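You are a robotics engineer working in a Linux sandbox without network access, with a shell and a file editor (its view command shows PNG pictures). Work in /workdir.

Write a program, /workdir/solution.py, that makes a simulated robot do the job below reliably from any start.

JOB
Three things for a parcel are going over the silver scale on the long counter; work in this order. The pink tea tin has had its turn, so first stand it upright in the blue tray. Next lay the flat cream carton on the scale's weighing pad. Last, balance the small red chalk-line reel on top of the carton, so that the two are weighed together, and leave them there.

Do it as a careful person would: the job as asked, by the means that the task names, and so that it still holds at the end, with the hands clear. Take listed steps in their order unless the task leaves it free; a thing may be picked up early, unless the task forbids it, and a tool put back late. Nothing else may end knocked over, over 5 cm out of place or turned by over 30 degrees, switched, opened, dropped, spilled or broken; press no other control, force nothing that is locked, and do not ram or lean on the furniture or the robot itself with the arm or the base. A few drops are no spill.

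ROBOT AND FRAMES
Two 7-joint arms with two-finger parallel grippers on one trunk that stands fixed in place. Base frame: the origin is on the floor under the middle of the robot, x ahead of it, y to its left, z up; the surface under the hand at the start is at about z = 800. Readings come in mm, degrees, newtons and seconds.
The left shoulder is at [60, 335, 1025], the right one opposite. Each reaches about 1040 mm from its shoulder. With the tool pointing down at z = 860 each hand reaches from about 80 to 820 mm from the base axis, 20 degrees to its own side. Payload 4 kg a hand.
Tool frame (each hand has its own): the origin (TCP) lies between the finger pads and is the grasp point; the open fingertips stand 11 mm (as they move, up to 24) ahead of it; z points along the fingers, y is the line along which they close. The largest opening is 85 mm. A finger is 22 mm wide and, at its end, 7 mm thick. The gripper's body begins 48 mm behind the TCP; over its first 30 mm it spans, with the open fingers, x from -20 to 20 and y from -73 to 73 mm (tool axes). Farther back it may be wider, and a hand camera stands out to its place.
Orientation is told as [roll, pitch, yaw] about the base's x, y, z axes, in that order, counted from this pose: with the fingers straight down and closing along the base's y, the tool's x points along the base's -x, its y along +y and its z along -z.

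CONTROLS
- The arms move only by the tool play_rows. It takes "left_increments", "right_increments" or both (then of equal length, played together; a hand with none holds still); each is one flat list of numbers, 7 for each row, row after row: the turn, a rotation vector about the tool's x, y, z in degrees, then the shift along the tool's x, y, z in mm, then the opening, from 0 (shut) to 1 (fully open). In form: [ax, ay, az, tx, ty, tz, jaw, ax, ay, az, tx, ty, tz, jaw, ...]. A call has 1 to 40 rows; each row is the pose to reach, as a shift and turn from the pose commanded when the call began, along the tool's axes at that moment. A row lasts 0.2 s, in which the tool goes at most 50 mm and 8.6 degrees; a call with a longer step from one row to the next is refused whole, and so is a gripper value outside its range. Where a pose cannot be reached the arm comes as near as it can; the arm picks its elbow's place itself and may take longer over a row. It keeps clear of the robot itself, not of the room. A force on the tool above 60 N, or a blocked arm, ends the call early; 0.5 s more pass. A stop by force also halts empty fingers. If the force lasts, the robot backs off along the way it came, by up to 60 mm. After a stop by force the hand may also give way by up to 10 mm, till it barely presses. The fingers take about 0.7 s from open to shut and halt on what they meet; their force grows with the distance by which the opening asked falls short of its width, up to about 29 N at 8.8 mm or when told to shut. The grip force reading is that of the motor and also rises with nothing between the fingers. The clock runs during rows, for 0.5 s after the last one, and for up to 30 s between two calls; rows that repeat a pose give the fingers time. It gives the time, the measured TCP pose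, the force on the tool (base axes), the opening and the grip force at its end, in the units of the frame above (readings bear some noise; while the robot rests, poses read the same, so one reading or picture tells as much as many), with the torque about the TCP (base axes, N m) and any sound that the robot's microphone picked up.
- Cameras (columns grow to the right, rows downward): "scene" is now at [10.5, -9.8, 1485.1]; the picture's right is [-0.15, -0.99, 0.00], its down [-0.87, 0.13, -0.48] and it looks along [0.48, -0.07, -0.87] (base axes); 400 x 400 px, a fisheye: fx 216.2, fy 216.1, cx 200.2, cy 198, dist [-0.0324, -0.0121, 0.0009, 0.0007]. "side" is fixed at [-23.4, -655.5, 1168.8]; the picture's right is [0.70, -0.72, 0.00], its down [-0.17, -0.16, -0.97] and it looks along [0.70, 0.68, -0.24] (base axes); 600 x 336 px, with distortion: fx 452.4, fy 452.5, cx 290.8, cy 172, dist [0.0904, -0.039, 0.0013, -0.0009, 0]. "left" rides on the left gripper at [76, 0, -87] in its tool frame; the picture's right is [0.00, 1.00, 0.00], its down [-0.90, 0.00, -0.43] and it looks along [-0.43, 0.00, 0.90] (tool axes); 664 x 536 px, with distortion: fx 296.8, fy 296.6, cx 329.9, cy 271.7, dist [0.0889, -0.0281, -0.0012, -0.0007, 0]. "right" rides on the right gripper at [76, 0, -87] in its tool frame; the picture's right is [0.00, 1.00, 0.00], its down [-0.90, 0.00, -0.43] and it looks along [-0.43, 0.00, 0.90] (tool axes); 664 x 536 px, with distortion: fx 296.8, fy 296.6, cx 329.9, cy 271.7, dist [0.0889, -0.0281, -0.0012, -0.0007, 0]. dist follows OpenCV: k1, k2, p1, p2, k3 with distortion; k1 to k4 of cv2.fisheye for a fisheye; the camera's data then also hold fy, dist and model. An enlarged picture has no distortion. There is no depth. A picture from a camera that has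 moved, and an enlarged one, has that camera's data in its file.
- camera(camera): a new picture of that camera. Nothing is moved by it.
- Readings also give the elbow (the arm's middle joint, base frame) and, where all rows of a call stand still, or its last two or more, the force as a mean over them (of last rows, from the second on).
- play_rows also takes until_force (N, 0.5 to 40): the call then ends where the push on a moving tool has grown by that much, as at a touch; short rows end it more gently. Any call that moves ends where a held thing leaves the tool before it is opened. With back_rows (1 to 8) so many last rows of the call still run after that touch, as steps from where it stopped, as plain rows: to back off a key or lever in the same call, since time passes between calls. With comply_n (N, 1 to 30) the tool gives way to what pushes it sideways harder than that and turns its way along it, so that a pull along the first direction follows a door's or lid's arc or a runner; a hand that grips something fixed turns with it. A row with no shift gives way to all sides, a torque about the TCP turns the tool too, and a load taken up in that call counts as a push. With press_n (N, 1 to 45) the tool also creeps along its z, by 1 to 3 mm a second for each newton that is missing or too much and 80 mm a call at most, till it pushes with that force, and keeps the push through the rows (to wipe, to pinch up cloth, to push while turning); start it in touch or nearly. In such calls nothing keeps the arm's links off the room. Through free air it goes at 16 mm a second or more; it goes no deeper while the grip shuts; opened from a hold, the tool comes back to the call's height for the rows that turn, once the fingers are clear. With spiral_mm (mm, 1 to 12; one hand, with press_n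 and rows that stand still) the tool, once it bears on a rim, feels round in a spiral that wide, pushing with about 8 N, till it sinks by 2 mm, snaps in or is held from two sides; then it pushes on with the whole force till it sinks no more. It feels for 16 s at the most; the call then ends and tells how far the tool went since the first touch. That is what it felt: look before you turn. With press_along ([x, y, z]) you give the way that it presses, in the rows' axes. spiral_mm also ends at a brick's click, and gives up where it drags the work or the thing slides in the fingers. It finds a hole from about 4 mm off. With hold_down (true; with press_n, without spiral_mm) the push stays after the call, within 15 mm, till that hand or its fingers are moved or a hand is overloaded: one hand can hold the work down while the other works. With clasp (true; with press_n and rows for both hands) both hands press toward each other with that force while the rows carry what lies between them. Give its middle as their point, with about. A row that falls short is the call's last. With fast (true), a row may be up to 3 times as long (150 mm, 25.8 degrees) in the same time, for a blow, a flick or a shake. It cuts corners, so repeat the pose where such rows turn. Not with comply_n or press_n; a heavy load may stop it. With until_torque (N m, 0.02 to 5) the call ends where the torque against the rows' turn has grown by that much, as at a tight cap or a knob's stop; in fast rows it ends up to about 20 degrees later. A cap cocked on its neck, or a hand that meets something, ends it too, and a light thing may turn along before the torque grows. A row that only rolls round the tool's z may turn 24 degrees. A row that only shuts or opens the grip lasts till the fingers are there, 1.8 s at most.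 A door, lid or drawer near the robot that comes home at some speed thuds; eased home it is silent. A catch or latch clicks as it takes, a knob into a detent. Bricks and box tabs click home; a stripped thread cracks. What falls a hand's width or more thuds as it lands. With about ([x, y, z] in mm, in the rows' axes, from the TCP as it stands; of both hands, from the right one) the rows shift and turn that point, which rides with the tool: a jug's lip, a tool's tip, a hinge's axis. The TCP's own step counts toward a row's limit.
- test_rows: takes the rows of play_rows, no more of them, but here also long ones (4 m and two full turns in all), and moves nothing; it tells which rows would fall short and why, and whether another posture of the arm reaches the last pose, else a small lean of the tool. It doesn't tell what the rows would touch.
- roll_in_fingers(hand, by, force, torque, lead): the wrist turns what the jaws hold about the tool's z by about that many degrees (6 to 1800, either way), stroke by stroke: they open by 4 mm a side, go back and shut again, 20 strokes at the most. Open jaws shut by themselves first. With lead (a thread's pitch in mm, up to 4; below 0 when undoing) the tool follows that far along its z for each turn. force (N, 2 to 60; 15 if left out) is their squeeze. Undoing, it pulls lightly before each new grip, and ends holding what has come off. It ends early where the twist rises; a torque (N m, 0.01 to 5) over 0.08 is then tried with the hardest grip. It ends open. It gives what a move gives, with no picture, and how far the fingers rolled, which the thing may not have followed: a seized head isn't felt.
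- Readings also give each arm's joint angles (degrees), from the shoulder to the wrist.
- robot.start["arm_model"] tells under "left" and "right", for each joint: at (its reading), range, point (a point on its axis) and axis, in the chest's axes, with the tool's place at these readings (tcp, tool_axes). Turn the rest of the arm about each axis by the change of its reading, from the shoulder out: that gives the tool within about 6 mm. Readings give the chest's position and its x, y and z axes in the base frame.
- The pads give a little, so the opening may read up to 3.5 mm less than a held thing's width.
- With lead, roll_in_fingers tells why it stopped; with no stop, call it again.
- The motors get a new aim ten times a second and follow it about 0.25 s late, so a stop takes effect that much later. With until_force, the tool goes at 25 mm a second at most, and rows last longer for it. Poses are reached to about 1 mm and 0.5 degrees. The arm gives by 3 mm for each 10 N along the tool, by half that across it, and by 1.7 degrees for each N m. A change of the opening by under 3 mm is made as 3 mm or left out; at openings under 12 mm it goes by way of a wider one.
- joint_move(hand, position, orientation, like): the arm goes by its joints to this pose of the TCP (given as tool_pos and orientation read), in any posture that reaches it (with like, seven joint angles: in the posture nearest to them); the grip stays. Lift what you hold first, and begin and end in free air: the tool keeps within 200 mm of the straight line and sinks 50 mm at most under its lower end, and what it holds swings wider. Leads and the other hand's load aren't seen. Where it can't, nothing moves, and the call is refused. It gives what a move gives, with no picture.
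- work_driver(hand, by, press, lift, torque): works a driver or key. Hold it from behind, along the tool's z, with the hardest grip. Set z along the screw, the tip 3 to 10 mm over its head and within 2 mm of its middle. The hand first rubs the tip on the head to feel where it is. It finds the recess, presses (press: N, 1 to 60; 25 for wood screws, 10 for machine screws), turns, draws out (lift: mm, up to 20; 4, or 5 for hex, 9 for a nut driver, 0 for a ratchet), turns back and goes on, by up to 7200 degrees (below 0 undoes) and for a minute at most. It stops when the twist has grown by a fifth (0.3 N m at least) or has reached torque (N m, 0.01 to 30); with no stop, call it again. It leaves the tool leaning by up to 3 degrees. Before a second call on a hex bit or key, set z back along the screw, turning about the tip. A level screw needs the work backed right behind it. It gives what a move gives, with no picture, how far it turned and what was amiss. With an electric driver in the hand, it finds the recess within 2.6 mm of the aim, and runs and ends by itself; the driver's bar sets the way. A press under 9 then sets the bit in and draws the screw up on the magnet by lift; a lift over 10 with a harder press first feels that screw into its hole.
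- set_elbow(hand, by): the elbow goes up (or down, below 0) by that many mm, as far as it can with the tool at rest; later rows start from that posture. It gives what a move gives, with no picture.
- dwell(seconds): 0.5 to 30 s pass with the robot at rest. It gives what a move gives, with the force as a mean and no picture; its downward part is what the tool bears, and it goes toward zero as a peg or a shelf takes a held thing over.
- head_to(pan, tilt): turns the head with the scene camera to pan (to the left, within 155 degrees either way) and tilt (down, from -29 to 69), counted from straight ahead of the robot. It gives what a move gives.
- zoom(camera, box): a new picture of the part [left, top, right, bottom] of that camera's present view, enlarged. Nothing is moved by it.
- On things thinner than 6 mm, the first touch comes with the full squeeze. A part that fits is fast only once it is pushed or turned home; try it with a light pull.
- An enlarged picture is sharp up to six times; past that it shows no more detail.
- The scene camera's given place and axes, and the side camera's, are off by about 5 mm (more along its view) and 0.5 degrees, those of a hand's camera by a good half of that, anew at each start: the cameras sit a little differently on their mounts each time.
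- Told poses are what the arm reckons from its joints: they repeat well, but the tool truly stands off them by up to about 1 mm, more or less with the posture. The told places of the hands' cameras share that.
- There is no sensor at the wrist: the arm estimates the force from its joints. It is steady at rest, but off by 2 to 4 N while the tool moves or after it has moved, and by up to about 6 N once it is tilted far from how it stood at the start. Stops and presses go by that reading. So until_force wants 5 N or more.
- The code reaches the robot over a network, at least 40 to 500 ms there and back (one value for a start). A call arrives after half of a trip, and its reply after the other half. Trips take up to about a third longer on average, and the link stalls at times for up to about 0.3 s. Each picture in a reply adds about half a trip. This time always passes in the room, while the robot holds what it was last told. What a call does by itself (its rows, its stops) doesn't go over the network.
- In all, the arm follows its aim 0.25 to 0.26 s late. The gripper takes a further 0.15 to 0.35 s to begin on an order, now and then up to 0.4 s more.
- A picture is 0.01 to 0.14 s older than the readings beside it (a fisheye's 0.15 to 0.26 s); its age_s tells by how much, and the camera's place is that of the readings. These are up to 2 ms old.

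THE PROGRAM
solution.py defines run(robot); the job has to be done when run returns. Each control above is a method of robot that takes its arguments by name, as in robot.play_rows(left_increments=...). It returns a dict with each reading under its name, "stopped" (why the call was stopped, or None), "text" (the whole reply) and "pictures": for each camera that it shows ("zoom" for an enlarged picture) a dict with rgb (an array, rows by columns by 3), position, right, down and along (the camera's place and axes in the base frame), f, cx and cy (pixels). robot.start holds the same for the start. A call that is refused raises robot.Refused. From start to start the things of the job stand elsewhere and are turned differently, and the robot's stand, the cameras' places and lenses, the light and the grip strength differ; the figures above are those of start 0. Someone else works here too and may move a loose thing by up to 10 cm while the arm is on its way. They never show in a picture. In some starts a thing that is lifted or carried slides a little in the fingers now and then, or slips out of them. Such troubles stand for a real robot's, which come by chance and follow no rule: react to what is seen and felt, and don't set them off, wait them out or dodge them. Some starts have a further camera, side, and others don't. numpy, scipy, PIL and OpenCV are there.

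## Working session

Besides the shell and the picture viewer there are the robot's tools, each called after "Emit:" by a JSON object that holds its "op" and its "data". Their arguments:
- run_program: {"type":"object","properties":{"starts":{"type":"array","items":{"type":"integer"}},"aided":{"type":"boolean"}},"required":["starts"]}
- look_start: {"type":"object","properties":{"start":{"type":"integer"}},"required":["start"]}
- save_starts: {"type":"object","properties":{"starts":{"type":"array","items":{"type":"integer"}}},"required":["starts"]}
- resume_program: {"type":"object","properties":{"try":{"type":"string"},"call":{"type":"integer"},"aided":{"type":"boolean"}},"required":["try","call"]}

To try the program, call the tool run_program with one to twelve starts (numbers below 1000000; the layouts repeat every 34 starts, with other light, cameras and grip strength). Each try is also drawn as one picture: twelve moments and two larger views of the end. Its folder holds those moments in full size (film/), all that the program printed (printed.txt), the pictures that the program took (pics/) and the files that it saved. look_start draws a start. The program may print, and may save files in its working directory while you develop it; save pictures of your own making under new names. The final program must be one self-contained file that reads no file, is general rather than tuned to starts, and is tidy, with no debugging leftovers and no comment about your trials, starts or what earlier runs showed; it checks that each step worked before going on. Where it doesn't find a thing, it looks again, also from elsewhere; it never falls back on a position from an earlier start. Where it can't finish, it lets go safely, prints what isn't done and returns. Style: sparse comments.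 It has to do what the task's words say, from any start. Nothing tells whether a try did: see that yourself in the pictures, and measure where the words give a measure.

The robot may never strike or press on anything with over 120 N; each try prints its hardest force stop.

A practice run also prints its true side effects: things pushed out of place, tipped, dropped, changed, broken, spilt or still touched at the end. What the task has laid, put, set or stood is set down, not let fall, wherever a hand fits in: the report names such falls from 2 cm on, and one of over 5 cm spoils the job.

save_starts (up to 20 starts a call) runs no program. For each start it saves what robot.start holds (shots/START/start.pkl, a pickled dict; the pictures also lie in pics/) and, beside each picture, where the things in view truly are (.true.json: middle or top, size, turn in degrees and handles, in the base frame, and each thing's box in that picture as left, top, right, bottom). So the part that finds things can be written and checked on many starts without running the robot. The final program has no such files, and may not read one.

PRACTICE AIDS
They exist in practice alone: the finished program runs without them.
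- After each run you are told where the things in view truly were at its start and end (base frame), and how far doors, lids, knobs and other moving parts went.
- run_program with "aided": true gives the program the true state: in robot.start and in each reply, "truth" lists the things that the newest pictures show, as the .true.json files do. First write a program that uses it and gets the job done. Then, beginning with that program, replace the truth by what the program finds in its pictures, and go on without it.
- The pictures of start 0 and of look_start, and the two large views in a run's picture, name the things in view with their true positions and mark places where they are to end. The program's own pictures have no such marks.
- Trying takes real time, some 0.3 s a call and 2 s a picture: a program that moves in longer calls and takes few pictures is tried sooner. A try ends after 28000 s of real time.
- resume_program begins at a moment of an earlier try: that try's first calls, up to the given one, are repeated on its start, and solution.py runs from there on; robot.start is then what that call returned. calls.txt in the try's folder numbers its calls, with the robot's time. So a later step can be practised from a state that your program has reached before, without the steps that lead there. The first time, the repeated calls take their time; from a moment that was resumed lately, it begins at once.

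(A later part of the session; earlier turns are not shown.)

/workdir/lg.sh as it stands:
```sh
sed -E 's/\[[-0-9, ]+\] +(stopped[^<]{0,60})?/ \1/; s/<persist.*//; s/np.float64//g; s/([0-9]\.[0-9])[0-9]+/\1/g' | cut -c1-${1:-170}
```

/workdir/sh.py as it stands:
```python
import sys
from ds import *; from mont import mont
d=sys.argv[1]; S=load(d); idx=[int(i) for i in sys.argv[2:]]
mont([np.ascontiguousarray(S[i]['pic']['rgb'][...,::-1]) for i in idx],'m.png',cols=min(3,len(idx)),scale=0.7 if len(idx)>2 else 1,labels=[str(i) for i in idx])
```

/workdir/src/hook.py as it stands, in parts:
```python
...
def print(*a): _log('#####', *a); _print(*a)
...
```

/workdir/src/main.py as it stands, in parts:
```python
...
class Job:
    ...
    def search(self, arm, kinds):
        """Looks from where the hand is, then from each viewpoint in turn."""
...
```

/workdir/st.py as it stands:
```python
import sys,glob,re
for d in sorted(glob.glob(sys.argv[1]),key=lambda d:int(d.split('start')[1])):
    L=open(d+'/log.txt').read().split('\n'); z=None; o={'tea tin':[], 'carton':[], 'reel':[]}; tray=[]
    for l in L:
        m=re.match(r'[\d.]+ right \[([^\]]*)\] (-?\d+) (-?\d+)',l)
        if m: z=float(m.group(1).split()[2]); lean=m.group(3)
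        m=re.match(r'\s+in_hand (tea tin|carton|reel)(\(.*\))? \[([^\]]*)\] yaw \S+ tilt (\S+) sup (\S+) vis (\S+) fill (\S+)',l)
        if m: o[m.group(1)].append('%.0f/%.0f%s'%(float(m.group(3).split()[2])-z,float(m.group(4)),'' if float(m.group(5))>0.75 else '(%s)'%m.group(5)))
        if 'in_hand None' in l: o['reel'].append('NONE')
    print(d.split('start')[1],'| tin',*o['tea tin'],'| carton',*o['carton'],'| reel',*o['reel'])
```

Emit:
{"op": "run_program", "data": {"starts": [68,69,70,71,72,73,74,75,76,77,78,79], "aided": true}}

```text
start 68: the program ran to its end; ended at 188 s after 136 calls; force stops 0; side effects: none; picture: runs/013_start68/film.png
truly, at the start (base frame, mm): tea tin middle [498.0, 43.0, 874.0], turned -90.0 degrees; parts tray middle [480.0, 263.0, 820.0], turned 0.0 degrees; small carton middle [699.0, -212.0, 809.0], turned -21.0 degrees; parts scale pan top [498.0, 43.0, 818.0], turned -90.0 degrees; chalk line reel middle [517.0, -151.0, 813.0], turned 15.0 degrees; lid middle [498.0, 43.0, 925.0], turned -90.0 degrees; concealed hinge arm middle [444.0, 231.0, 811.0], turned to -0.0 degrees (shut 0.0, open 100.0); concealed hinge middle [397.0, 232.0, 810.0], turned -2.0 degrees; parts scale middle [480.0, 43.0, 809.0], turned -90.0 degrees; parts scale tare button middle [394.0, -12.0, 819.0], slid to -0.0 (shut 0.0, open 2.0); disc sander switch middle [426.0, -470.0, 871.0], slid to 0.0 (shut 0.0, open 12.0); disc sander middle [423.0, -464.0, 856.0], turned -58.0 degrees; rubbing stone middle [722.0, 297.0, 810.0], turned -35.0 degrees
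truly, at the end (base frame, mm): tea tin middle [531.0, 279.0, 860.0], turned -90.0 degrees; parts tray middle [480.0, 263.0, 820.0], turned 0.0 degrees; small carton middle [500.0, 47.0, 827.0], turned -90.0 degrees; parts scale pan top [498.0, 43.0, 818.0], turned -90.0 degrees; chalk line reel middle [497.0, 44.0, 849.0], turned 90.0 degrees; parts scale tare button middle [394.0, -12.0, 819.0], slid to -0.0 (shut 0.0, open 2.0); disc sander switch middle [426.0, -470.0, 871.0], slid to 0.0 (shut 0.0, open 12.0); lid middle [531.0, 279.0, 911.0], turned -90.0 degrees; disc sander middle [423.0, -464.0, 856.0], turned -58.0 degrees; parts scale middle [480.0, 43.0, 809.0], turned -90.0 degrees; wad of brown packing middle [570.0, 700.0, 870.0], turned -90.0 degrees; concealed hinge middle [397.0, 232.0, 810.0], turned -2.0 degrees; concealed hinge arm middle [444.0, 231.0, 811.0], turned to -0.0 degrees (shut 0.0, open 100.0)
truly, parts that move: concealed hinge arm turns from 0 (shut) to 100 (open) degrees: -0 at the start, -0 to -0 on the way, -0 at the end; parts scale tare button slides from 0 (shut) to 2 (open) mm: -0 at the start, -0 to -0 on the way, -0 at the end; disc sander switch slides from 0 (shut) to 12 (open) mm: 0 at the start, 0 to 0 on the way, 0 at the end
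lay carton on pad: it slipped out of the fingers
Done: the tin stands in the tray, and the reel rests on the carton on the scale's pad.

start 69: the program ran to its end; ended at 164 s after 99 calls; force stops 0; side effects: none; picture: runs/013_start69/film.png
truly, at the start (base frame, mm): tea tin middle [548.0, 108.0, 874.0], turned -90.0 degrees; parts tray middle [513.0, 350.0, 820.0], turned 1.0 degrees; small carton middle [561.0, -190.0, 809.0], turned 22.0 degrees; parts scale pan top [548.0, 108.0, 818.0], turned -90.0 degrees; chalk line reel middle [413.0, -182.0, 813.0], turned 28.0 degrees; lid middle [548.0, 108.0, 925.0], turned -90.0 degrees; concealed hinge arm middle [478.0, 317.0, 811.0], turned to -0.0 degrees (shut 0.0, open 100.0); concealed hinge middle [430.0, 318.0, 810.0], turned -1.0 degrees; parts scale middle [530.0, 108.0, 809.0], turned -90.0 degrees; parts scale tare button middle [444.0, 53.0, 819.0], slid to -0.0 (shut 0.0, open 2.0); disc sander switch middle [476.0, -420.0, 871.0], slid to 0.0 (shut 0.0, open 12.0); disc sander middle [473.0, -414.0, 856.0], turned -58.0 degrees; rubbing stone middle [772.0, 363.0, 810.0], turned -35.0 degrees
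truly, at the end (base frame, mm): tea tin middle [562.0, 364.0, 860.0], turned -90.0 degrees; parts tray middle [513.0, 350.0, 820.0], turned 1.0 degrees; small carton middle [550.0, 109.0, 827.0], turned 90.0 degrees; parts scale pan top [548.0, 108.0, 818.0], turned -90.0 degrees; chalk line reel middle [552.0, 108.0, 849.0], turned 90.0 degrees; disc sander switch middle [476.0, -420.0, 871.0], slid to 0.0 (shut 0.0, open 12.0); lid middle [562.0, 364.0, 911.0], turned -90.0 degrees; disc sander middle [473.0, -414.0, 856.0], turned -58.0 degrees; parts scale tare button middle [444.0, 53.0, 819.0], slid to -0.0 (shut 0.0, open 2.0); concealed hinge middle [430.0, 318.0, 810.0], turned -1.0 degrees; concealed hinge arm middle [478.0, 317.0, 811.0], turned to -0.0 degrees (shut 0.0, open 100.0); parts scale middle [530.0, 108.0, 809.0], turned -90.0 degrees; wad of brown packing middle [620.0, 750.0, 870.0], turned -90.0 degrees
truly, parts that move: concealed hinge arm turns from 0 (shut) to 100 (open) degrees: -0 at the start, -0 to -0 on the way, -0 at the end; parts scale tare button slides from 0 (shut) to 2 (open) mm: -0 at the start, -0 to -0 on the way, -0 at the end; disc sander switch slides from 0 (shut) to 12 (open) mm: 0 at the start, 0 to 0 on the way, 0 at the end; right middle base cupboard door turns from 0 (shut) to 100 (open) degrees: 0 at the start, 0 to 0 on the way, 0 at the end
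Done: the tin stands in the tray, and the reel rests on the carton on the scale's pad.

start 70: the program ran to its end; ended at 152 s after 101 calls; force stops 0; side effects: none; picture: runs/013_start70/film.png
truly, at the start (base frame, mm): tea tin middle [459.0, -50.0, 874.0], turned -90.0 degrees; parts tray middle [480.0, 237.0, 820.0], turned 82.0 degrees; small carton middle [543.0, -245.0, 809.0], turned 122.0 degrees; parts scale pan top [459.0, -50.0, 818.0], turned -90.0 degrees; chalk line reel middle [380.0, -246.0, 813.0], turned 135.0 degrees; lid middle [459.0, -50.0, 925.0], turned -90.0 degrees; concealed hinge middle [499.0, 151.0, 810.0], turned 81.0 degrees; concealed hinge arm middle [507.0, 197.0, 811.0], turned to -0.0 degrees (shut 0.0, open 100.0); parts scale middle [441.0, -50.0, 809.0], turned -90.0 degrees; parts scale tare button middle [355.0, -105.0, 819.0], slid to -0.0 (shut 0.0, open 2.0); disc sander switch middle [426.0, -520.0, 871.0], slid to 0.0 (shut 0.0, open 12.0); rubbing stone middle [683.0, 205.0, 810.0], turned -35.0 degrees; disc sander middle [423.0, -514.0, 856.0], turned -58.0 degrees
truly, at the end (base frame, mm): tea tin middle [483.0, 284.0, 860.0], turned -90.0 degrees; parts tray middle [480.0, 237.0, 820.0], turned 82.0 degrees; small carton middle [461.0, -47.0, 827.0], turned 90.0 degrees; parts scale pan top [459.0, -50.0, 818.0], turned -90.0 degrees; chalk line reel middle [461.0, -50.0, 849.0], turned -90.0 degrees; parts scale tare button middle [355.0, -105.0, 819.0], slid to -0.0 (shut 0.0, open 2.0); parts scale middle [441.0, -50.0, 809.0], turned -90.0 degrees; lid middle [483.0, 284.0, 911.0], turned -90.0 degrees; wad of brown packing middle [570.0, 650.0, 870.0], turned -90.0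 degrees; disc sander switch middle [426.0, -520.0, 871.0], slid to 0.0 (shut 0.0, open 12.0); disc sander middle [423.0, -514.0, 856.0], turned -58.0 degrees; concealed hinge middle [499.0, 151.0, 810.0], turned 81.0 degrees
truly, parts that move: concealed hinge arm turns from 0 (shut) to 100 (open) degrees: -0 at the start, -0 to -0 on the way, -0 at the end; parts scale tare button slides from 0 (shut) to 2 (open) mm: -0 at the start, -0 to -0 on the way, -0 at the end; disc sander switch slides from 0 (shut) to 12 (open) mm: 0 at the start, 0 to 0 on the way, 0 at the end; right middle base cupboard door turns from 0 (shut) to 100 (open) degrees: 0 at the start, 0 to 0 on the way, 0 at the end
Done: the tin stands in the tray, and the reel rests on the carton on the scale's pad.

start 71: the program ran to its end; ended at 192 s after 117 calls; force stops 0; side effects: none; picture: runs/013_start71/film.png
truly, at the start (base frame, mm): tea tin middle [448.0, 89.0, 874.0], turned -90.0 degrees; parts tray middle [411.0, 289.0, 820.0], turned 173.0 degrees; small carton middle [502.0, -83.0, 809.0], turned -146.0 degrees; parts scale pan top [448.0, 89.0, 818.0], turned -90.0 degrees; chalk line reel middle [500.0, -202.0, 813.0], turned -96.0 degrees; lid middle [448.0, 89.0, 925.0], turned -90.0 degrees; concealed hinge arm middle [450.0, 316.0, 811.0], turned to -0.0 degrees (shut 0.0, open 100.0); parts scale middle [430.0, 89.0, 809.0], turned -90.0 degrees; concealed hinge middle [497.0, 309.0, 810.0], turned 171.0 degrees; parts scale tare button middle [344.0, 34.0, 819.0], slid to -0.0 (shut 0.0, open 2.0); rubbing stone middle [672.0, 344.0, 810.0], turned -35.0 degrees
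truly, at the end (base frame, mm): tea tin middle [362.0, 282.0, 860.0], turned -89.0 degrees; parts tray middle [411.0, 289.0, 820.0], turned 173.0 degrees; small carton middle [448.0, 88.0, 827.0], turned -90.0 degrees; parts scale pan top [448.0, 89.0, 818.0], turned -90.0 degrees; chalk line reel middle [449.0, 87.0, 849.0], turned -90.0 degrees; lid middle [362.0, 282.0, 911.0], turned -89.0 degrees; disc sander switch middle [376.0, -470.0, 871.0], slid to 0.0 (shut 0.0, open 12.0); parts scale tare button middle [344.0, 34.0, 819.0], slid to -0.0 (shut 0.0, open 2.0); disc sander middle [373.0, -464.0, 856.0], turned -58.0 degrees; wad of brown packing middle [520.0, 700.0, 870.0], turned -90.0 degrees; concealed hinge arm middle [450.0, 316.0, 811.0], turned to -0.0 degrees (shut 0.0, open 100.0); parts scale middle [430.0, 89.0, 809.0], turned -90.0 degrees; concealed hinge middle [497.0, 309.0, 810.0], turned 171.0 degrees
truly, parts that move: concealed hinge arm turns from 0 (shut) to 100 (open) degrees: -0 at the start, -0 to -0 on the way, -0 at the end; parts scale tare button slides from 0 (shut) to 2 (open) mm: -0 at the start, -0 to -0 on the way, -0 at the end; disc sander switch slides from 0 (shut) to 12 (open) mm: 0 at the start, 0 to 0 on the way, 0 at the end
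lay carton on pad: it slipped out of the fingers
Done: the tin stands in the tray, and the reel rests on the carton on the scale's pad.

start 72: the program ran to its end; ended at 181 s after 127 calls; force stops 0; side effects: none; picture: runs/013_start72/film.png
truly, at the start (base frame, mm): tea tin middle [448.0, 68.0, 874.0], turned -90.0 degrees; parts tray middle [499.0, 308.0, 820.0], turned -89.0 degrees; small carton middle [597.0, -351.0, 809.0], turned -111.0 degrees; parts scale pan top [448.0, 68.0, 818.0], turned -90.0 degrees; chalk line reel middle [384.0, -148.0, 813.0], turned 57.0 degrees; lid middle [448.0, 68.0, 925.0], turned -90.0 degrees; parts scale tare button middle [344.0, 13.0, 819.0], slid to -0.0 (shut 0.0, open 2.0); parts scale middle [430.0, 68.0, 809.0], turned -90.0 degrees; disc sander switch middle [376.0, -470.0, 871.0], slid to 0.0 (shut 0.0, open 12.0); disc sander middle [373.0, -464.0, 856.0], turned -58.0 degrees; concealed hinge arm middle [466.0, 343.0, 811.0], turned to -0.0 degrees (shut 0.0, open 100.0); water level tube middle [734.0, 27.0, 808.0]
truly, at the end (base frame, mm): tea tin middle [500.0, 260.0, 860.0], turned -90.0 degrees; parts tray middle [499.0, 308.0, 820.0], turned -89.0 degrees; small carton middle [450.0, 70.0, 827.0], turned -90.0 degrees; parts scale pan top [448.0, 68.0, 818.0], turned -90.0 degrees; chalk line reel middle [452.0, 67.0, 849.0], turned 89.0 degrees; parts scale tare button middle [344.0, 13.0, 819.0], slid to -0.0 (shut 0.0, open 2.0); disc sander switch middle [376.0, -470.0, 871.0], slid to 0.0 (shut 0.0, open 12.0); lid middle [500.0, 260.0, 911.0], turned -90.0 degrees; concealed hinge middle [467.0, 390.0, 810.0], turned -91.0 degrees; disc sander middle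 [373.0, -464.0, 856.0], turned -58.0 degrees; wad of brown packing middle [520.0, 700.0, 870.0], turned -90.0 degrees; concealed hinge arm middle [466.0, 343.0, 811.0], turned to -0.0 degrees (shut 0.0, open 100.0); parts scale middle [430.0, 68.0, 809.0], turned -90.0 degrees
truly, parts that move: parts scale tare button slides from 0 (shut) to 2 (open) mm: -0 at the start, -0 to -0 on the way, -0 at the end; disc sander switch slides from 0 (shut) to 12 (open) mm: 0 at the start, 0 to 0 on the way, 0 at the end; concealed hinge arm turns from 0 (shut) to 100 (open) degrees: -0 at the start, -0 to -0 on the way, -0 at the end
balance reel on carton: it slipped out of the fingers
Done: the tin stands in the tray, and the reel rests on the carton on the scale's pad.

start 73: the program ran to its end; ended at 163 s after 99 calls; force stops 0; side effects: none; picture: runs/013_start73/film.png
truly, at the start (base frame, mm): tea tin middle [498.0, 136.0, 874.0], turned -90.0 degrees; parts tray middle [480.0, 356.0, 820.0], turned 0.0 degrees; small carton middle [480.0, -122.0, 809.0], turned 163.0 degrees; chalk line reel middle [423.0, 4.0, 813.0], turned 148.0 degrees; lid middle [498.0, 136.0, 925.0], turned -90.0 degrees; concealed hinge middle [397.0, 325.0, 810.0], turned -2.0 degrees; concealed hinge arm middle [444.0, 324.0, 811.0], turned to -0.0 degrees (shut 0.0, open 100.0); parts scale tare button middle [394.0, 81.0, 819.0], slid to -0.0 (shut 0.0, open 2.0); parts scale middle [480.0, 136.0, 809.0], turned -90.0 degrees; disc sander switch middle [426.0, -420.0, 871.0], slid to 0.0 (shut 0.0, open 12.0); disc sander middle [423.0, -414.0, 856.0], turned -58.0 degrees
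truly, at the end (base frame, mm): tea tin middle [527.0, 373.0, 860.0], turned -93.0 degrees; parts tray middle [480.0, 356.0, 820.0], turned 0.0 degrees; small carton middle [499.0, 138.0, 827.0], turned 90.0 degrees; parts scale pan top [498.0, 136.0, 818.0], turned -90.0 degrees; chalk line reel middle [497.0, 137.0, 849.0], turned -90.0 degrees; lid middle [527.0, 373.0, 911.0], turned -93.0 degrees; disc sander switch middle [426.0, -420.0, 871.0], slid to 0.0 (shut 0.0, open 12.0); disc sander middle [423.0, -414.0, 856.0], turned -58.0 degrees; concealed hinge middle [397.0, 325.0, 810.0], turned -2.0 degrees; concealed hinge arm middle [444.0, 324.0, 811.0], turned to -0.0 degrees (shut 0.0, open 100.0); parts scale tare button middle [394.0, 81.0, 819.0], slid to -0.0 (shut 0.0, open 2.0); wad of brown packing middle [570.0, 750.0, 870.0], turned -90.0 degrees; parts scale middle [480.0, 136.0, 809.0], turned -90.0 degrees
truly, parts that move: concealed hinge arm turns from 0 (shut) to 100 (open) degrees: -0 at the start, -0 to -0 on the way, -0 at the end; parts scale tare button slides from 0 (shut) to 2 (open) mm: -0 at the start, -0 to -0 on the way, -0 at the end; disc sander switch slides from 0 (shut) to 12 (open) mm: 0 at the start, 0 to 0 on the way, 0 at the end
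Done: the tin stands in the tray, and the reel rests on the carton on the scale's pad.

start 74: the program ran to its end; ended at 158 s after 101 calls; force stops 0; side effects: none; picture: runs/013_start74/film.png
truly, at the start (base frame, mm): tea tin middle [548.0, 61.0, 874.0], turned -90.0 degrees; parts tray middle [477.0, 271.0, 820.0], turned 174.0 degrees; small carton middle [689.0, -293.0, 809.0], turned 95.0 degrees; parts scale pan top [548.0, 61.0, 818.0], turned -90.0 degrees; chalk line reel middle [548.0, -179.0, 813.0], turned 164.0 degrees; lid middle [548.0, 61.0, 925.0], turned -90.0 degrees; parts scale tare button middle [444.0, 6.0, 819.0], slid to -0.0 (shut 0.0, open 2.0); concealed hinge arm middle [516.0, 299.0, 811.0], turned to -0.0 degrees (shut 0.0, open 100.0); concealed hinge middle [563.0, 293.0, 810.0], turned 172.0 degrees; parts scale middle [530.0, 61.0, 809.0], turned -90.0 degrees; disc sander switch middle [476.0, -470.0, 871.0], slid to 0.0 (shut 0.0, open 12.0); disc sander middle [473.0, -464.0, 856.0], turned -58.0 degrees
truly, at the end (base frame, mm): tea tin middle [436.0, 259.0, 860.0], turned -91.0 degrees; parts tray middle [477.0, 271.0, 820.0], turned 174.0 degrees; small carton middle [549.0, 62.0, 827.0], turned 91.0 degrees; parts scale pan top [548.0, 61.0, 818.0], turned -90.0 degrees; chalk line reel middle [548.0, 61.0, 849.0], turned 91.0 degrees; parts scale tare button middle [444.0, 6.0, 819.0], slid to -0.0 (shut 0.0, open 2.0); lid middle [436.0, 259.0, 911.0], turned -91.0 degrees; disc sander switch middle [476.0, -470.0, 871.0], slid to 0.0 (shut 0.0, open 12.0); disc sander middle [473.0, -464.0, 856.0], turned -58.0 degrees; parts scale middle [530.0, 61.0, 809.0], turned -90.0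 degrees; concealed hinge arm middle [516.0, 299.0, 811.0], turned to -0.0 degrees (shut 0.0, open 100.0); wad of brown packing middle [620.0, 700.0, 870.0], turned -90.0 degrees; concealed hinge middle [563.0, 293.0, 810.0], turned 172.0 degrees
truly, parts that move: parts scale tare button slides from 0 (shut) to 2 (open) mm: -0 at the start, -0 to -0 on the way, -0 at the end; concealed hinge arm turns from 0 (shut) to 100 (open) degrees: -0 at the start, -0 to -0 on the way, -0 at the end; disc sander switch slides from 0 (shut) to 12 (open) mm: 0 at the start, 0 to 0 on the way, 0 at the end
Done: the tin stands in the tray, and the reel rests on the carton on the scale's pad.

start 75: the program ran to its end; ended at 151 s after 101 calls; force stops 0; side effects: none; picture: runs/013_start75/film.png
truly, at the start (base frame, mm): tea tin middle [548.0, 89.0, 874.0], turned -90.0 degrees; parts tray middle [530.0, 309.0, 820.0], turned 0.0 degrees; small carton middle [546.0, -165.0, 809.0], turned 28.0 degrees; parts scale pan top [548.0, 89.0, 818.0], turned -90.0 degrees; chalk line reel middle [462.0, -44.0, 813.0], turned 125.0 degrees; lid middle [548.0, 89.0, 925.0], turned -90.0 degrees; concealed hinge arm middle [494.0, 277.0, 811.0], turned to -0.0 degrees (shut 0.0, open 100.0); concealed hinge middle [447.0, 278.0, 810.0], turned -2.0 degrees; parts scale tare button middle [444.0, 34.0, 819.0], slid to -0.0 (shut 0.0, open 2.0); parts scale middle [530.0, 89.0, 809.0], turned -90.0 degrees; disc sander switch middle [476.0, -470.0, 871.0], slid to 0.0 (shut 0.0, open 12.0); disc sander middle [473.0, -464.0, 856.0], turned -58.0 degrees; rubbing stone middle [772.0, 344.0, 810.0], turned -35.0 degrees
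truly, at the end (base frame, mm): tea tin middle [581.0, 323.0, 860.0], turned -90.0 degrees; parts tray middle [530.0, 309.0, 820.0], turned 0.0 degrees; small carton middle [549.0, 91.0, 827.0], turned 91.0 degrees; parts scale pan top [548.0, 89.0, 818.0], turned -90.0 degrees; chalk line reel middle [550.0, 90.0, 849.0], turned -90.0 degrees; disc sander switch middle [476.0, -470.0, 871.0], slid to 0.0 (shut 0.0, open 12.0); lid middle [581.0, 323.0, 911.0], turned -90.0 degrees; parts scale tare button middle [444.0, 34.0, 819.0], slid to -0.0 (shut 0.0, open 2.0); disc sander middle [473.0, -464.0, 856.0], turned -58.0 degrees; concealed hinge middle [447.0, 278.0, 810.0], turned -2.0 degrees; parts scale middle [530.0, 89.0, 809.0], turned -90.0 degrees; concealed hinge arm middle [494.0, 277.0, 811.0], turned to -0.0 degrees (shut 0.0, open 100.0); wad of brown packing middle [620.0, 700.0, 870.0], turned -90.0 degrees
truly, parts that move: concealed hinge arm turns from 0 (shut) to 100 (open) degrees: -0 at the start, -0 to -0 on the way, -0 at the end; parts scale tare button slides from 0 (shut) to 2 (open) mm: -0 at the start, -0 to -0 on the way, -0 at the end; disc sander switch slides from 0 (shut) to 12 (open) mm: 0 at the start, 0 to 0 on the way, 0 at the end
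Done: the tin stands in the tray, and the reel rests on the carton on the scale's pad.

start 76: the program ran to its end; ended at 149 s after 99 calls; force stops 0; side effects: none; picture: runs/013_start76/film.png
truly, at the start (base frame, mm): tea tin middle [448.0, 73.0, 874.0], turned -90.0 degrees; parts tray middle [430.0, 293.0, 820.0], turned 0.0 degrees; small carton middle [596.0, -235.0, 809.0], turned 160.0 degrees; parts scale pan top [448.0, 73.0, 818.0], turned -90.0 degrees; chalk line reel middle [331.0, -259.0, 813.0], turned 142.0 degrees; lid middle [448.0, 73.0, 925.0], turned -90.0 degrees; parts scale middle [430.0, 73.0, 809.0], turned -90.0 degrees; concealed hinge arm middle [394.0, 261.0, 811.0], turned to -0.0 degrees (shut 0.0, open 100.0); parts scale tare button middle [344.0, 18.0, 819.0], slid to -0.0 (shut 0.0, open 2.0); concealed hinge middle [347.0, 262.0, 810.0], turned -2.0 degrees; disc sander switch middle [376.0, -470.0, 871.0], slid to 0.0 (shut 0.0, open 12.0); disc sander middle [373.0, -464.0, 856.0], turned -58.0 degrees; rubbing stone middle [672.0, 327.0, 810.0], turned -35.0 degrees; water level tube middle [734.0, 27.0, 808.0]
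truly, at the end (base frame, mm): tea tin middle [468.0, 309.0, 860.0], turned -90.0 degrees; parts tray middle [430.0, 293.0, 820.0], turned 0.0 degrees; small carton middle [448.0, 76.0, 827.0], turned 90.0 degrees; parts scale pan top [448.0, 73.0, 818.0], turned -90.0 degrees; chalk line reel middle [451.0, 76.0, 849.0], turned 89.0 degrees; lid middle [468.0, 309.0, 911.0], turned -90.0 degrees; disc sander switch middle [376.0, -470.0, 871.0], slid to 0.0 (shut 0.0, open 12.0); parts scale tare button middle [344.0, 18.0, 819.0], slid to -0.0 (shut 0.0, open 2.0); disc sander middle [373.0, -464.0, 856.0], turned -58.0 degrees; wad of brown packing middle [520.0, 700.0, 870.0], turned -90.0 degrees; parts scale middle [430.0, 73.0, 809.0], turned -90.0 degrees; concealed hinge arm middle [394.0, 261.0, 811.0], turned to -0.0 degrees (shut 0.0, open 100.0); concealed hinge middle [347.0, 262.0, 810.0], turned -2.0 degrees
truly, parts that move: concealed hinge arm turns from 0 (shut) to 100 (open) degrees: -0 at the start, -0 to -0 on the way, -0 at the end; parts scale tare button slides from 0 (shut) to 2 (open) mm: -0 at the start, -0 to -0 on the way, -0 at the end; disc sander switch slides from 0 (shut) to 12 (open) mm: 0 at the start, 0 to 0 on the way, 0 at the end; right middle base cupboard door turns from 0 (shut) to 100 (open) degrees: 0 at the start, 0 to 0 on the way, 0 at the end
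Done: the tin stands in the tray, and the reel rests on the carton on the scale's pad.

start 77: the program ran to its end; ended at 172 s after 109 calls; force stops 0; side effects: none; picture: runs/013_start77/film.png
truly, at the start (base frame, mm): tea tin middle [498.0, 106.0, 874.0], turned -90.0 degrees; parts tray middle [411.0, 326.0, 820.0], turned 1.0 degrees; small carton middle [557.0, -128.0, 809.0], turned 31.0 degrees; parts scale pan top [498.0, 106.0, 818.0], turned -90.0 degrees; chalk line reel middle [574.0, -29.0, 813.0], turned -165.0 degrees; lid middle [498.0, 106.0, 925.0], turned -90.0 degrees; concealed hinge arm middle [376.0, 293.0, 811.0], turned to -0.0 degrees (shut 0.0, open 100.0); concealed hinge middle [329.0, 293.0, 810.0], turned 0.0 degrees; parts scale middle [480.0, 106.0, 809.0], turned -90.0 degrees; parts scale tare button middle [394.0, 51.0, 819.0], slid to -0.0 (shut 0.0, open 2.0); disc sander switch middle [426.0, -420.0, 871.0], slid to 0.0 (shut 0.0, open 12.0); disc sander middle [423.0, -414.0, 856.0], turned -58.0 degrees; rubbing stone middle [722.0, 360.0, 810.0], turned -35.0 degrees
truly, at the end (base frame, mm): tea tin middle [467.0, 345.0, 860.0], turned -91.0 degrees; parts tray middle [411.0, 326.0, 820.0], turned 2.0 degrees; small carton middle [499.0, 110.0, 827.0], turned 90.0 degrees; parts scale pan top [498.0, 106.0, 818.0], turned -90.0 degrees; chalk line reel middle [500.0, 109.0, 849.0], turned -90.0 degrees; lid middle [467.0, 345.0, 911.0], turned -91.0 degrees; disc sander switch middle [426.0, -420.0, 871.0], slid to 0.0 (shut 0.0, open 12.0); disc sander middle [423.0, -414.0, 856.0], turned -58.0 degrees; parts scale tare button middle [394.0, 51.0, 819.0], slid to -0.0 (shut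 0.0, open 2.0); concealed hinge arm middle [376.0, 293.0, 811.0], turned to -0.0 degrees (shut 0.0, open 100.0); concealed hinge middle [329.0, 293.0, 810.0], turned 0.0 degrees; parts scale middle [480.0, 106.0, 809.0], turned -90.0 degrees; wad of brown packing middle [570.0, 750.0, 870.0], turned -90.0 degrees
truly, parts that move: concealed hinge arm turns from 0 (shut) to 100 (open) degrees: -0 at the start, -0 to -0 on the way, -0 at the end; parts scale tare button slides from 0 (shut) to 2 (open) mm: -0 at the start, -0 to -0 on the way, -0 at the end; disc sander switch slides from 0 (shut) to 12 (open) mm: 0 at the start, 0 to 0 on the way, 0 at the end; right middle base cupboard door turns from 0 (shut) to 100 (open) degrees: 0 at the start, 0 to 0 on the way, 0 at the end
Done: the tin stands in the tray, and the reel rests on the carton on the scale's pad.

start 78: the program ran to its end; ended at 143 s after 109 calls; force stops 0; side effects: none; picture: runs/013_start78/film.png
truly, at the start (base frame, mm): tea tin middle [498.0, 107.0, 874.0], turned -90.0 degrees; parts tray middle [480.0, 327.0, 820.0], turned 0.0 degrees; small carton middle [524.0, -204.0, 809.0], turned 69.0 degrees; parts scale pan top [498.0, 107.0, 818.0], turned -90.0 degrees; chalk line reel middle [426.0, -63.0, 813.0], turned 74.0 degrees; lid middle [498.0, 107.0, 925.0], turned -90.0 degrees; concealed hinge arm middle [444.0, 295.0, 811.0], turned to -0.0 degrees (shut 0.0, open 100.0); concealed hinge middle [397.0, 296.0, 810.0], turned -2.0 degrees; parts scale middle [480.0, 107.0, 809.0], turned -90.0 degrees; parts scale tare button middle [394.0, 52.0, 819.0], slid to -0.0 (shut 0.0, open 2.0); rubbing stone middle [722.0, 362.0, 810.0], turned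 -35.0 degrees; wad of brown packing middle [570.0, 650.0, 870.0], turned -90.0 degrees
truly, at the end (base frame, mm): tea tin middle [532.0, 346.0, 860.0], turned -90.0 degrees; parts tray middle [480.0, 327.0, 820.0], turned 0.0 degrees; small carton middle [500.0, 110.0, 827.0], turned 90.0 degrees; parts scale pan top [498.0, 107.0, 818.0], turned -90.0 degrees; chalk line reel middle [502.0, 109.0, 849.0], turned 90.0 degrees; lid middle [532.0, 346.0, 911.0], turned -90.0 degrees; parts scale tare button middle [394.0, 52.0, 819.0], slid to -0.0 (shut 0.0, open 2.0); wad of brown packing middle [570.0, 650.0, 870.0], turned -90.0 degrees; disc sander switch middle [426.0, -520.0, 871.0], slid to 0.0 (shut 0.0, open 12.0); concealed hinge middle [397.0, 296.0, 810.0], turned -2.0 degrees; concealed hinge arm middle [444.0, 295.0, 811.0], turned to -0.0 degrees (shut 0.0, open 100.0); disc sander middle [423.0, -514.0, 856.0], turned -58.0 degrees; parts scale middle [480.0, 107.0, 809.0], turned -90.0 degrees
truly, parts that move: concealed hinge arm turns from 0 (shut) to 100 (open) degrees: -0 at the start, -0 to -0 on the way, -0 at the end; parts scale tare button slides from 0 (shut) to 2 (open) mm: -0 at the start, -0 to -0 on the way, -0 at the end; disc sander switch slides from 0 (shut) to 12 (open) mm: 0 at the start, 0 to 0 on the way, 0 at the end
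Done: the tin stands in the tray, and the reel rests on the carton on the scale's pad.

start 79: the program ran to its end; ended at 150 s after 99 calls; force stops 0; side effects: none; picture: runs/013_start79/film.png
truly, at the start (base frame, mm): tea tin middle [498.0, 46.0, 874.0], turned -90.0 degrees; parts tray middle [447.0, 282.0, 820.0], turned -150.0 degrees; small carton middle [572.0, -128.0, 809.0], turned 109.0 degrees; chalk line reel middle [417.0, -180.0, 813.0], turned -141.0 degrees; lid middle [498.0, 46.0, 925.0], turned -90.0 degrees; parts scale tare button middle [394.0, -9.0, 819.0], slid to -0.0 (shut 0.0, open 2.0); disc sander switch middle [426.0, -470.0, 871.0], slid to 0.0 (shut 0.0, open 12.0); concealed hinge arm middle [462.0, 328.0, 811.0], turned to -0.0 degrees (shut 0.0, open 100.0); parts scale middle [480.0, 46.0, 809.0], turned -90.0 degrees; disc sander middle [423.0, -464.0, 856.0], turned -58.0 degrees; concealed hinge middle [504.0, 350.0, 810.0], turned -152.0 degrees
truly, at the end (base frame, mm): tea tin middle [402.0, 257.0, 860.0], turned -90.0 degrees; parts tray middle [447.0, 282.0, 820.0], turned -150.0 degrees; small carton middle [500.0, 48.0, 827.0], turned 90.0 degrees; parts scale pan top [498.0, 46.0, 818.0], turned -90.0 degrees; chalk line reel middle [500.0, 47.0, 849.0], turned -90.0 degrees; parts scale tare button middle [394.0, -9.0, 819.0], slid to -0.0 (shut 0.0, open 2.0); lid middle [402.0, 257.0, 911.0], turned -90.0 degrees; disc sander switch middle [426.0, -470.0, 871.0], slid to 0.0 (shut 0.0, open 12.0); disc sander middle [423.0, -464.0, 856.0], turned -58.0 degrees; parts scale middle [480.0, 46.0, 809.0], turned -90.0 degrees; concealed hinge arm middle [462.0, 328.0, 811.0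], turned to -0.0 degrees (shut 0.0, open 100.0); concealed hinge middle [504.0, 350.0, 810.0], turned -152.0 degrees; wad of brown packing middle [570.0, 700.0, 870.0], turned -90.0 degrees
truly, parts that move: parts scale tare button slides from 0 (shut) to 2 (open) mm: -0 at the start, -0 to -0 on the way, -0 at the end; disc sander switch slides from 0 (shut) to 12 (open) mm: 0 at the start, 0 to 0 on the way, 0 at the end; concealed hinge arm turns from 0 (shut) to 100 (open) degrees: -0 at the start, -0 to -0 on the way, -0 at the end; right middle base cupboard door turns from 0 (shut) to 100 (open) degrees: 0 at the start, 0 to 0 on the way, 0 at the end
Done: the tin stands in the tray, and the reel rests on the carton on the scale's pad.
```

```bash
cd /workdir && python3 st.py 'runs/013_*' | cut -c1-150; awk '/grip<take_tin/{f=1} f{print; n++} /look.*find_pad/{if(f) exit}' runs/013_start77/log.txt | grep -v "left \|detect tray\|look " | head -26| sh lg.sh 105
```

```text
68 | tin 36/1 36/0 36/0 35/1 34/0 | carton -16/1 -20/1(0.66) | reel -12/3 -12/5(0.73)
69 | tin 35/1 34/0 28/0 28/1 27/0 | carton -16/1 -16/1 | reel -11/2 -11/6
70 | tin 35/0 35/0 35/0 35/0 35/0 | carton -15/0 -16/0(0.66) | reel -11/1 -10/9
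71 | tin 33/4 32/1 32/0 32/0 32/0 | carton -14/0 -15/0 | reel -12/3 -12/6
72 | tin 35/0 35/0 35/0 35/0 35/0 | carton -15/0 -15/1(0.67) | reel -10/7(0.66) -14/2(0.69) -14/10 -14/12
73 | tin 34/1 15/15 20/0 18/3 18/3 | carton -26/2 -26/1 | reel -11/5 -17/3(0.74)
74 | tin 36/1 35/0 35/0 36/0 35/0 | carton -14/1 -15/1 | reel -11/6 -11/7
75 | tin 35/2 34/0 35/0 35/0 33/0 | carton -17/0(0.74) -16/1 -17/1 | reel -13/4(0.75) -12/6
76 | tin 32/5 30/0 30/2 30/0 30/0 | carton -15/1 -16/2 | reel -11/4 -12/5
77 | tin 36/1 36/0 31/0 31/1 30/0 | carton -21/1 -20/2 | reel -11/4 -14/4
78 | tin 34/1 34/0 34/0 34/0 34/0 | carton -15/0 -15/1 | reel -13/32 -12/21
79 | tin 36/0 35/0 35/1 36/0 36/0 | carton -15/1 -16/1 | reel -12/3 -11/4(0.75)
27.6 right [497.5  96.3 886.8] -91 72 w 73.6 25.4 F [0.7, 5.4, 1.6]  set_jaws<grip<take_tin<stand_tin_in_
29.3 right [498.7  95.9 951.9] -91 71 w 73.6 26.2 F [-0.3, 5.5, -2.6]  move<carry_tin<put_tin_in_tray<sta
      truth tea tin [499.0, 106.0, 939.0] -90.0 1
     in_hand tea tin [499.1 106.4 987.5] yaw -0.8 tilt 0.5 sup 0.9 vis 0.8 fill 0.9
     free_spot (array([465.2, 345.1, 804.        ]), np.float32(19.9))
35.6 right [465.  335.4 951. ] -91 71 w 73.6 25.6 F [0.3, 4.5, -4.4]  move<carry_tin<put_tin_in_tray<stan
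      truth tea tin [465.0, 345.0, 933.0] -91.0 0
     in_hand tea tin [464.6 345.2 982.3] yaw -0.7 tilt 0.5 sup 1.0 vis 0.8 fill 0.9
     fit tray [413.7 327.9 820. ] yaw 1.3 tilt 0.0 sup 0.7 vis 1.0 fill 0.6
38.2 right [465.7 335.3 915.9] -91 71 w 73.6 26.1 F [-1.3, 5.8, -2.7]  move<carry_tin<put_tin_in_tray<sta
      truth tea tin [466.0, 345.0, 898.0] -91.0 1
     in_hand tea tin [465.6 345.5 946.5] yaw -0.7 tilt 0.6 sup 1.0 vis 0.8 fill 0.9
39.8 right [466.1 335.1 902.9] -91 71 w 73.6 25.4 F [-1.6, 5.6, -3.8]  move<carry_tin<put_tin_in_tray<sta
      truth tea tin [466.0, 344.0, 884.0] -91.0 0
     in_hand tea tin [466.  345.  932.4] yaw -0.7 tilt 0.3 sup 1.0 vis 0.8 fill 0.9
44.3 right [465.8 335.3 878.6] -91 72 w 73.6 25.9 F [0.1, 5.9, -1.9]  stopped in row 15 (right hand): the
45.8 right [465.8 335.3 878.6] -91 72 w 73.6 25.8 F [0.0, 5.7, -1.4]  stopped in row 4 (right hand): the 
47.5 right [465.8 335.3 878.6] -91 72 w 85.1 0.0 F [0.1, 5.7, -1.4]  set_jaws<release<put_tin_in_tray<sta
48.6 right [466.4 335.2 876.3] -91 72 w 85.1 0.1 F [0.4, 6.1, 0.2]  move<back_off<put_tin_in_tray<stand_t
50.6 right [465.3 264.4 876. ] -91 72 w 85.1 0.1 F [2.0, 6.4, -0.3]  move<back_off<put_tin_in_tray<stand_
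      truth tea tin [467.0, 345.0, 860.0] -91.0 0
     fit tea tin [466.3 347.  909.4] yaw -92.5 tilt 0.0 sup 0.9 vis 1.0 fill 0.9
     fit tea tin [466.3 347.  909.4] yaw -92.4 tilt 0.0 sup 0.8 vis 1.0 fill 0.9
     fit tea tin [466.5 347.  909.2] yaw -93.1 tilt 0.9 sup 0.9 vis 1.0 fill 0.9
53.3 right [464.5 264.7 925.9] -91 72 w 85.1 0.0 F [-0.3, 6.8, -1.4]  move<rise<stand_tin_in_tray
54.9 right [ 466.1  264.5 1004.6] -91 72 w 85.1 0.1 F [0.8, 6.0, -0.4]  move<move_near<rise<stand_tin_in_
```

```bash
cd /workdir && for s in 68 71 72; do echo "== $s"; awk '/##### (lay|bal)/{f=1} f{print} /grip<pick_up/{if(f) exit}' runs/013_start$s/log.txt | grep -v "^[0-9]\|   fit " | head -24 | sh lg.sh 115; done
```

```text
== 68
##### lay carton on pad: it slipped out of the fingers
  look 25 right search<find_pad<lay_carton_on_pad
     detect scale [ 973.5 -299.9  814. ] yaw 90.2 tilt 0.0 sup 0.7 vis 0.4 fill 1.0
  look 26 right look_down_on<find_pad<lay_carton_on_pad
     detect None
  look 27 right search<find_pad<lay_carton_on_pad
     detect None
  look 28 right search<find_pad<lay_carton_on_pad
     detect scale [480.7  41.4 814. ] yaw 0.2 tilt 0.0 sup 0.9 vis 1.0 fill 0.9
  look 29 right look_down_on<find_pad<lay_carton_on_pad
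     detect scale [480.9  42.4 814. ] yaw -0.0 tilt 0.0 sup 1.0 vis 1.0 fill 0.9
     pad_of [498.9  42.3 818.        ]
  look 30 right look_down_on<inspect<pick_up<lay_carton_on_pad
     detect carton [ 700.2 -214.7  809. ] yaw 158.1 tilt 0.0 sup 1.0 vis 1.0 fill 0.9
     measure carton [ 700.2 -214.7  809. ] yaw 158.1 tilt 0.0 sup 1.0 vis 1.0 fill 0.9
     Grasp(yaw=(-21.8), lean=0.0, width=60, margin=8.0, along=0.0, put_yaw=(-90.0))
  look 31 right close_in<pick_up<lay_carton_on_pad
      truth small carton [636.0, -230.0, 809.0] -22.0 0
  look 32 right close_in<pick_up<lay_carton_on_pad
  look 33 right look_down_on<inspect<pick_up<lay_carton_on_pad
     detect carton [ 636.7 -231.8  809. ] yaw 157.7 tilt 0.0 sup 1.0 vis 1.0 fill 0.9
     measure carton [ 636.7 -231.8  809. ] yaw 157.7 tilt 0.0 sup 1.0 vis 1.0 fill 0.9
  look 34 right look_down_on<inspect<pick_up<lay_carton_on_pad
     detect carton [ 637.6 -232.   809. ] yaw 157.9 tilt 0.0 sup 1.0 vis 1.0 fill 0.9
== 71
##### lay carton on pad: it slipped out of the fingers
  look 24 right search<find_pad<lay_carton_on_pad
     detect scale [431.9  87.6 814. ] yaw -0.0 tilt 0.0 sup 0.9 vis 0.7 fill 0.8
  look 25 right look_down_on<find_pad<lay_carton_on_pad
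     detect scale [431.8  87.9 814. ] yaw -0.2 tilt 0.0 sup 0.9 vis 1.0 fill 0.9
     pad_of [449.7  87.8 818.        ]
  look 26 right look_down_on<inspect<pick_up<lay_carton_on_pad
     detect carton [505.2 -85.2 809. ] yaw 34.4 tilt 0.0 sup 1.0 vis 1.0 fill 1.0
     measure carton [505.2 -85.2 809. ] yaw 34.4 tilt 0.0 sup 1.0 vis 1.0 fill 1.0
     Grasp(yaw=(-145.6), lean=0.0, width=60, margin=8.0, along=0.0, put_yaw=(-90.2))
  look 27 right close_in<pick_up<lay_carton_on_pad
  look 28 right close_in<pick_up<lay_carton_on_pad
  look 29 right close_in<pick_up<lay_carton_on_pad
== 72
##### balance reel on carton: it slipped out of the fingers
      truth chalk line reel [405.0, -76.0, 813.0] 72.0 0
  look 37 right search<find_pad<balance_reel_on_carton
     detect scale [430.5  65.1 814. ] yaw -0.4 tilt 0.0 sup 1.0 vis 0.7 fill 0.7
  look 38 right look_down_on<find_pad<balance_reel_on_carton
     detect scale [430.5  64.9 814. ] yaw -0.9 tilt 0.0 sup 0.9 vis 0.9 fill 0.7
     pad_of [448.5  64.6  818.        ]
  look 39 right look_down_on<inspect<balance_reel_on_carton
     detect carton [449.9  66.6 827. ] yaw 89.2 tilt 0.0 sup 1.0 vis 0.9 fill 0.9
     measure carton [449.9  66.6 827. ] yaw 89.2 tilt 0.0 sup 1.0 vis 0.9 fill 0.9
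  look 40 right look_down_on<inspect<pick_up<balance_reel_on_carton
     detect reel(55, 40, 26) [405.9 -78.4 813. ] yaw 71.5 tilt 0.0 sup 1.0 vis 1.0 fill 0.7
     measure reel(55, 40, 26) [405.9 -78.4 813. ] yaw 71.5 tilt 0.0 sup 1.0 vis 1.0 fill 0.7
  look 41 right look_down_on<inspect<pick_up<balance_reel_on_carton
     detect reel(55, 40, 26) [405.8 -78.7 813. ] yaw 71.6 tilt 0.0 sup 0.9 vis 1.0 fill 0.7
     measure reel(55, 40, 26) [405.8 -78.7 813. ] yaw 71.6 tilt 0.0 sup 0.9 vis 1.0 fill 0.7
     Grasp(yaw=(-198.3), lean=0.0, width=55, margin=8.0, along=0.0, put_yaw=(-180.8))
  look 42 right close_in<pick_up<balance_reel_on_carton
  look 43 right close_in<pick_up<balance_reel_on_carton
  look 44 right close_in<pick_up<balance_reel_on_carton
```

```bash
cd /workdir && awk '/##### (lay|bal)/{f=1} f{print} /look 28/{if(f) exit}' runs/013_start68/log.txt | sh lg.sh 135; python3 sh.py runs/013_start68 25 26; grep -h "detect \(scale\|carton\|reel\|tea\|tray\)" runs/00[7-9]_*/log.txt runs/01[03]_*/log.txt | python3 -c "
import sys,re
for l in sys.stdin:
    m=re.search(r'\[([^\]]*)\]',l); p=[float(v) for v in m.group(1).split()]
    if p[0]>790 or p[0]<290 or p[1]<-400: print(l.strip()[:120])
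"
```

```text
##### lay carton on pad: it slipped out of the fingers
83.2 right [ 701.8 -214.   865.1] -21 0 w 71.3 0.0 F [1.3, 0.8, -1.3]  set_jaws<release<let_go
84.7 right [ 701.6 -213.3  916.2] -21 0 w 71.3 0.1 F [0.5, -0.8, -2.7]  move<rise<let_go
86.0 right [ 688.9 -215.6 1004.1] -21 0 w 71.3 0.0 F [-1.0, -2.2, -0.5]  move<move_near<rise<let_go
  look 25 right search<find_pad<lay_carton_on_pad
     detect scale [ 973.5 -299.9  814. ] yaw 90.2 tilt 0.0 sup 0.7 vis 0.4 fill 1.0
88.2 right [ 776.6 -308.5 1014. ] -21 -15 w 71.3 0.1 F [0.3, -1.8, -0.8]  move<move_near<look_down_on<find_pad
  look 26 right look_down_on<find_pad<lay_carton_on_pad
     detect None
  look 27 right search<find_pad<lay_carton_on_pad
     detect None
92.8 right [ 408.9 -129.5 1139.2] -20 0 w 71.3 0.1 F [1.7, -1.5, -2.4]  move<move_near<visit<search
  look 28 right search<find_pad<lay_carton_on_pad
detect scale [ 973.5 -299.9  814. ] yaw 90.2 tilt 0.0 sup 0.75 vis 0.43 fill 1.00
```

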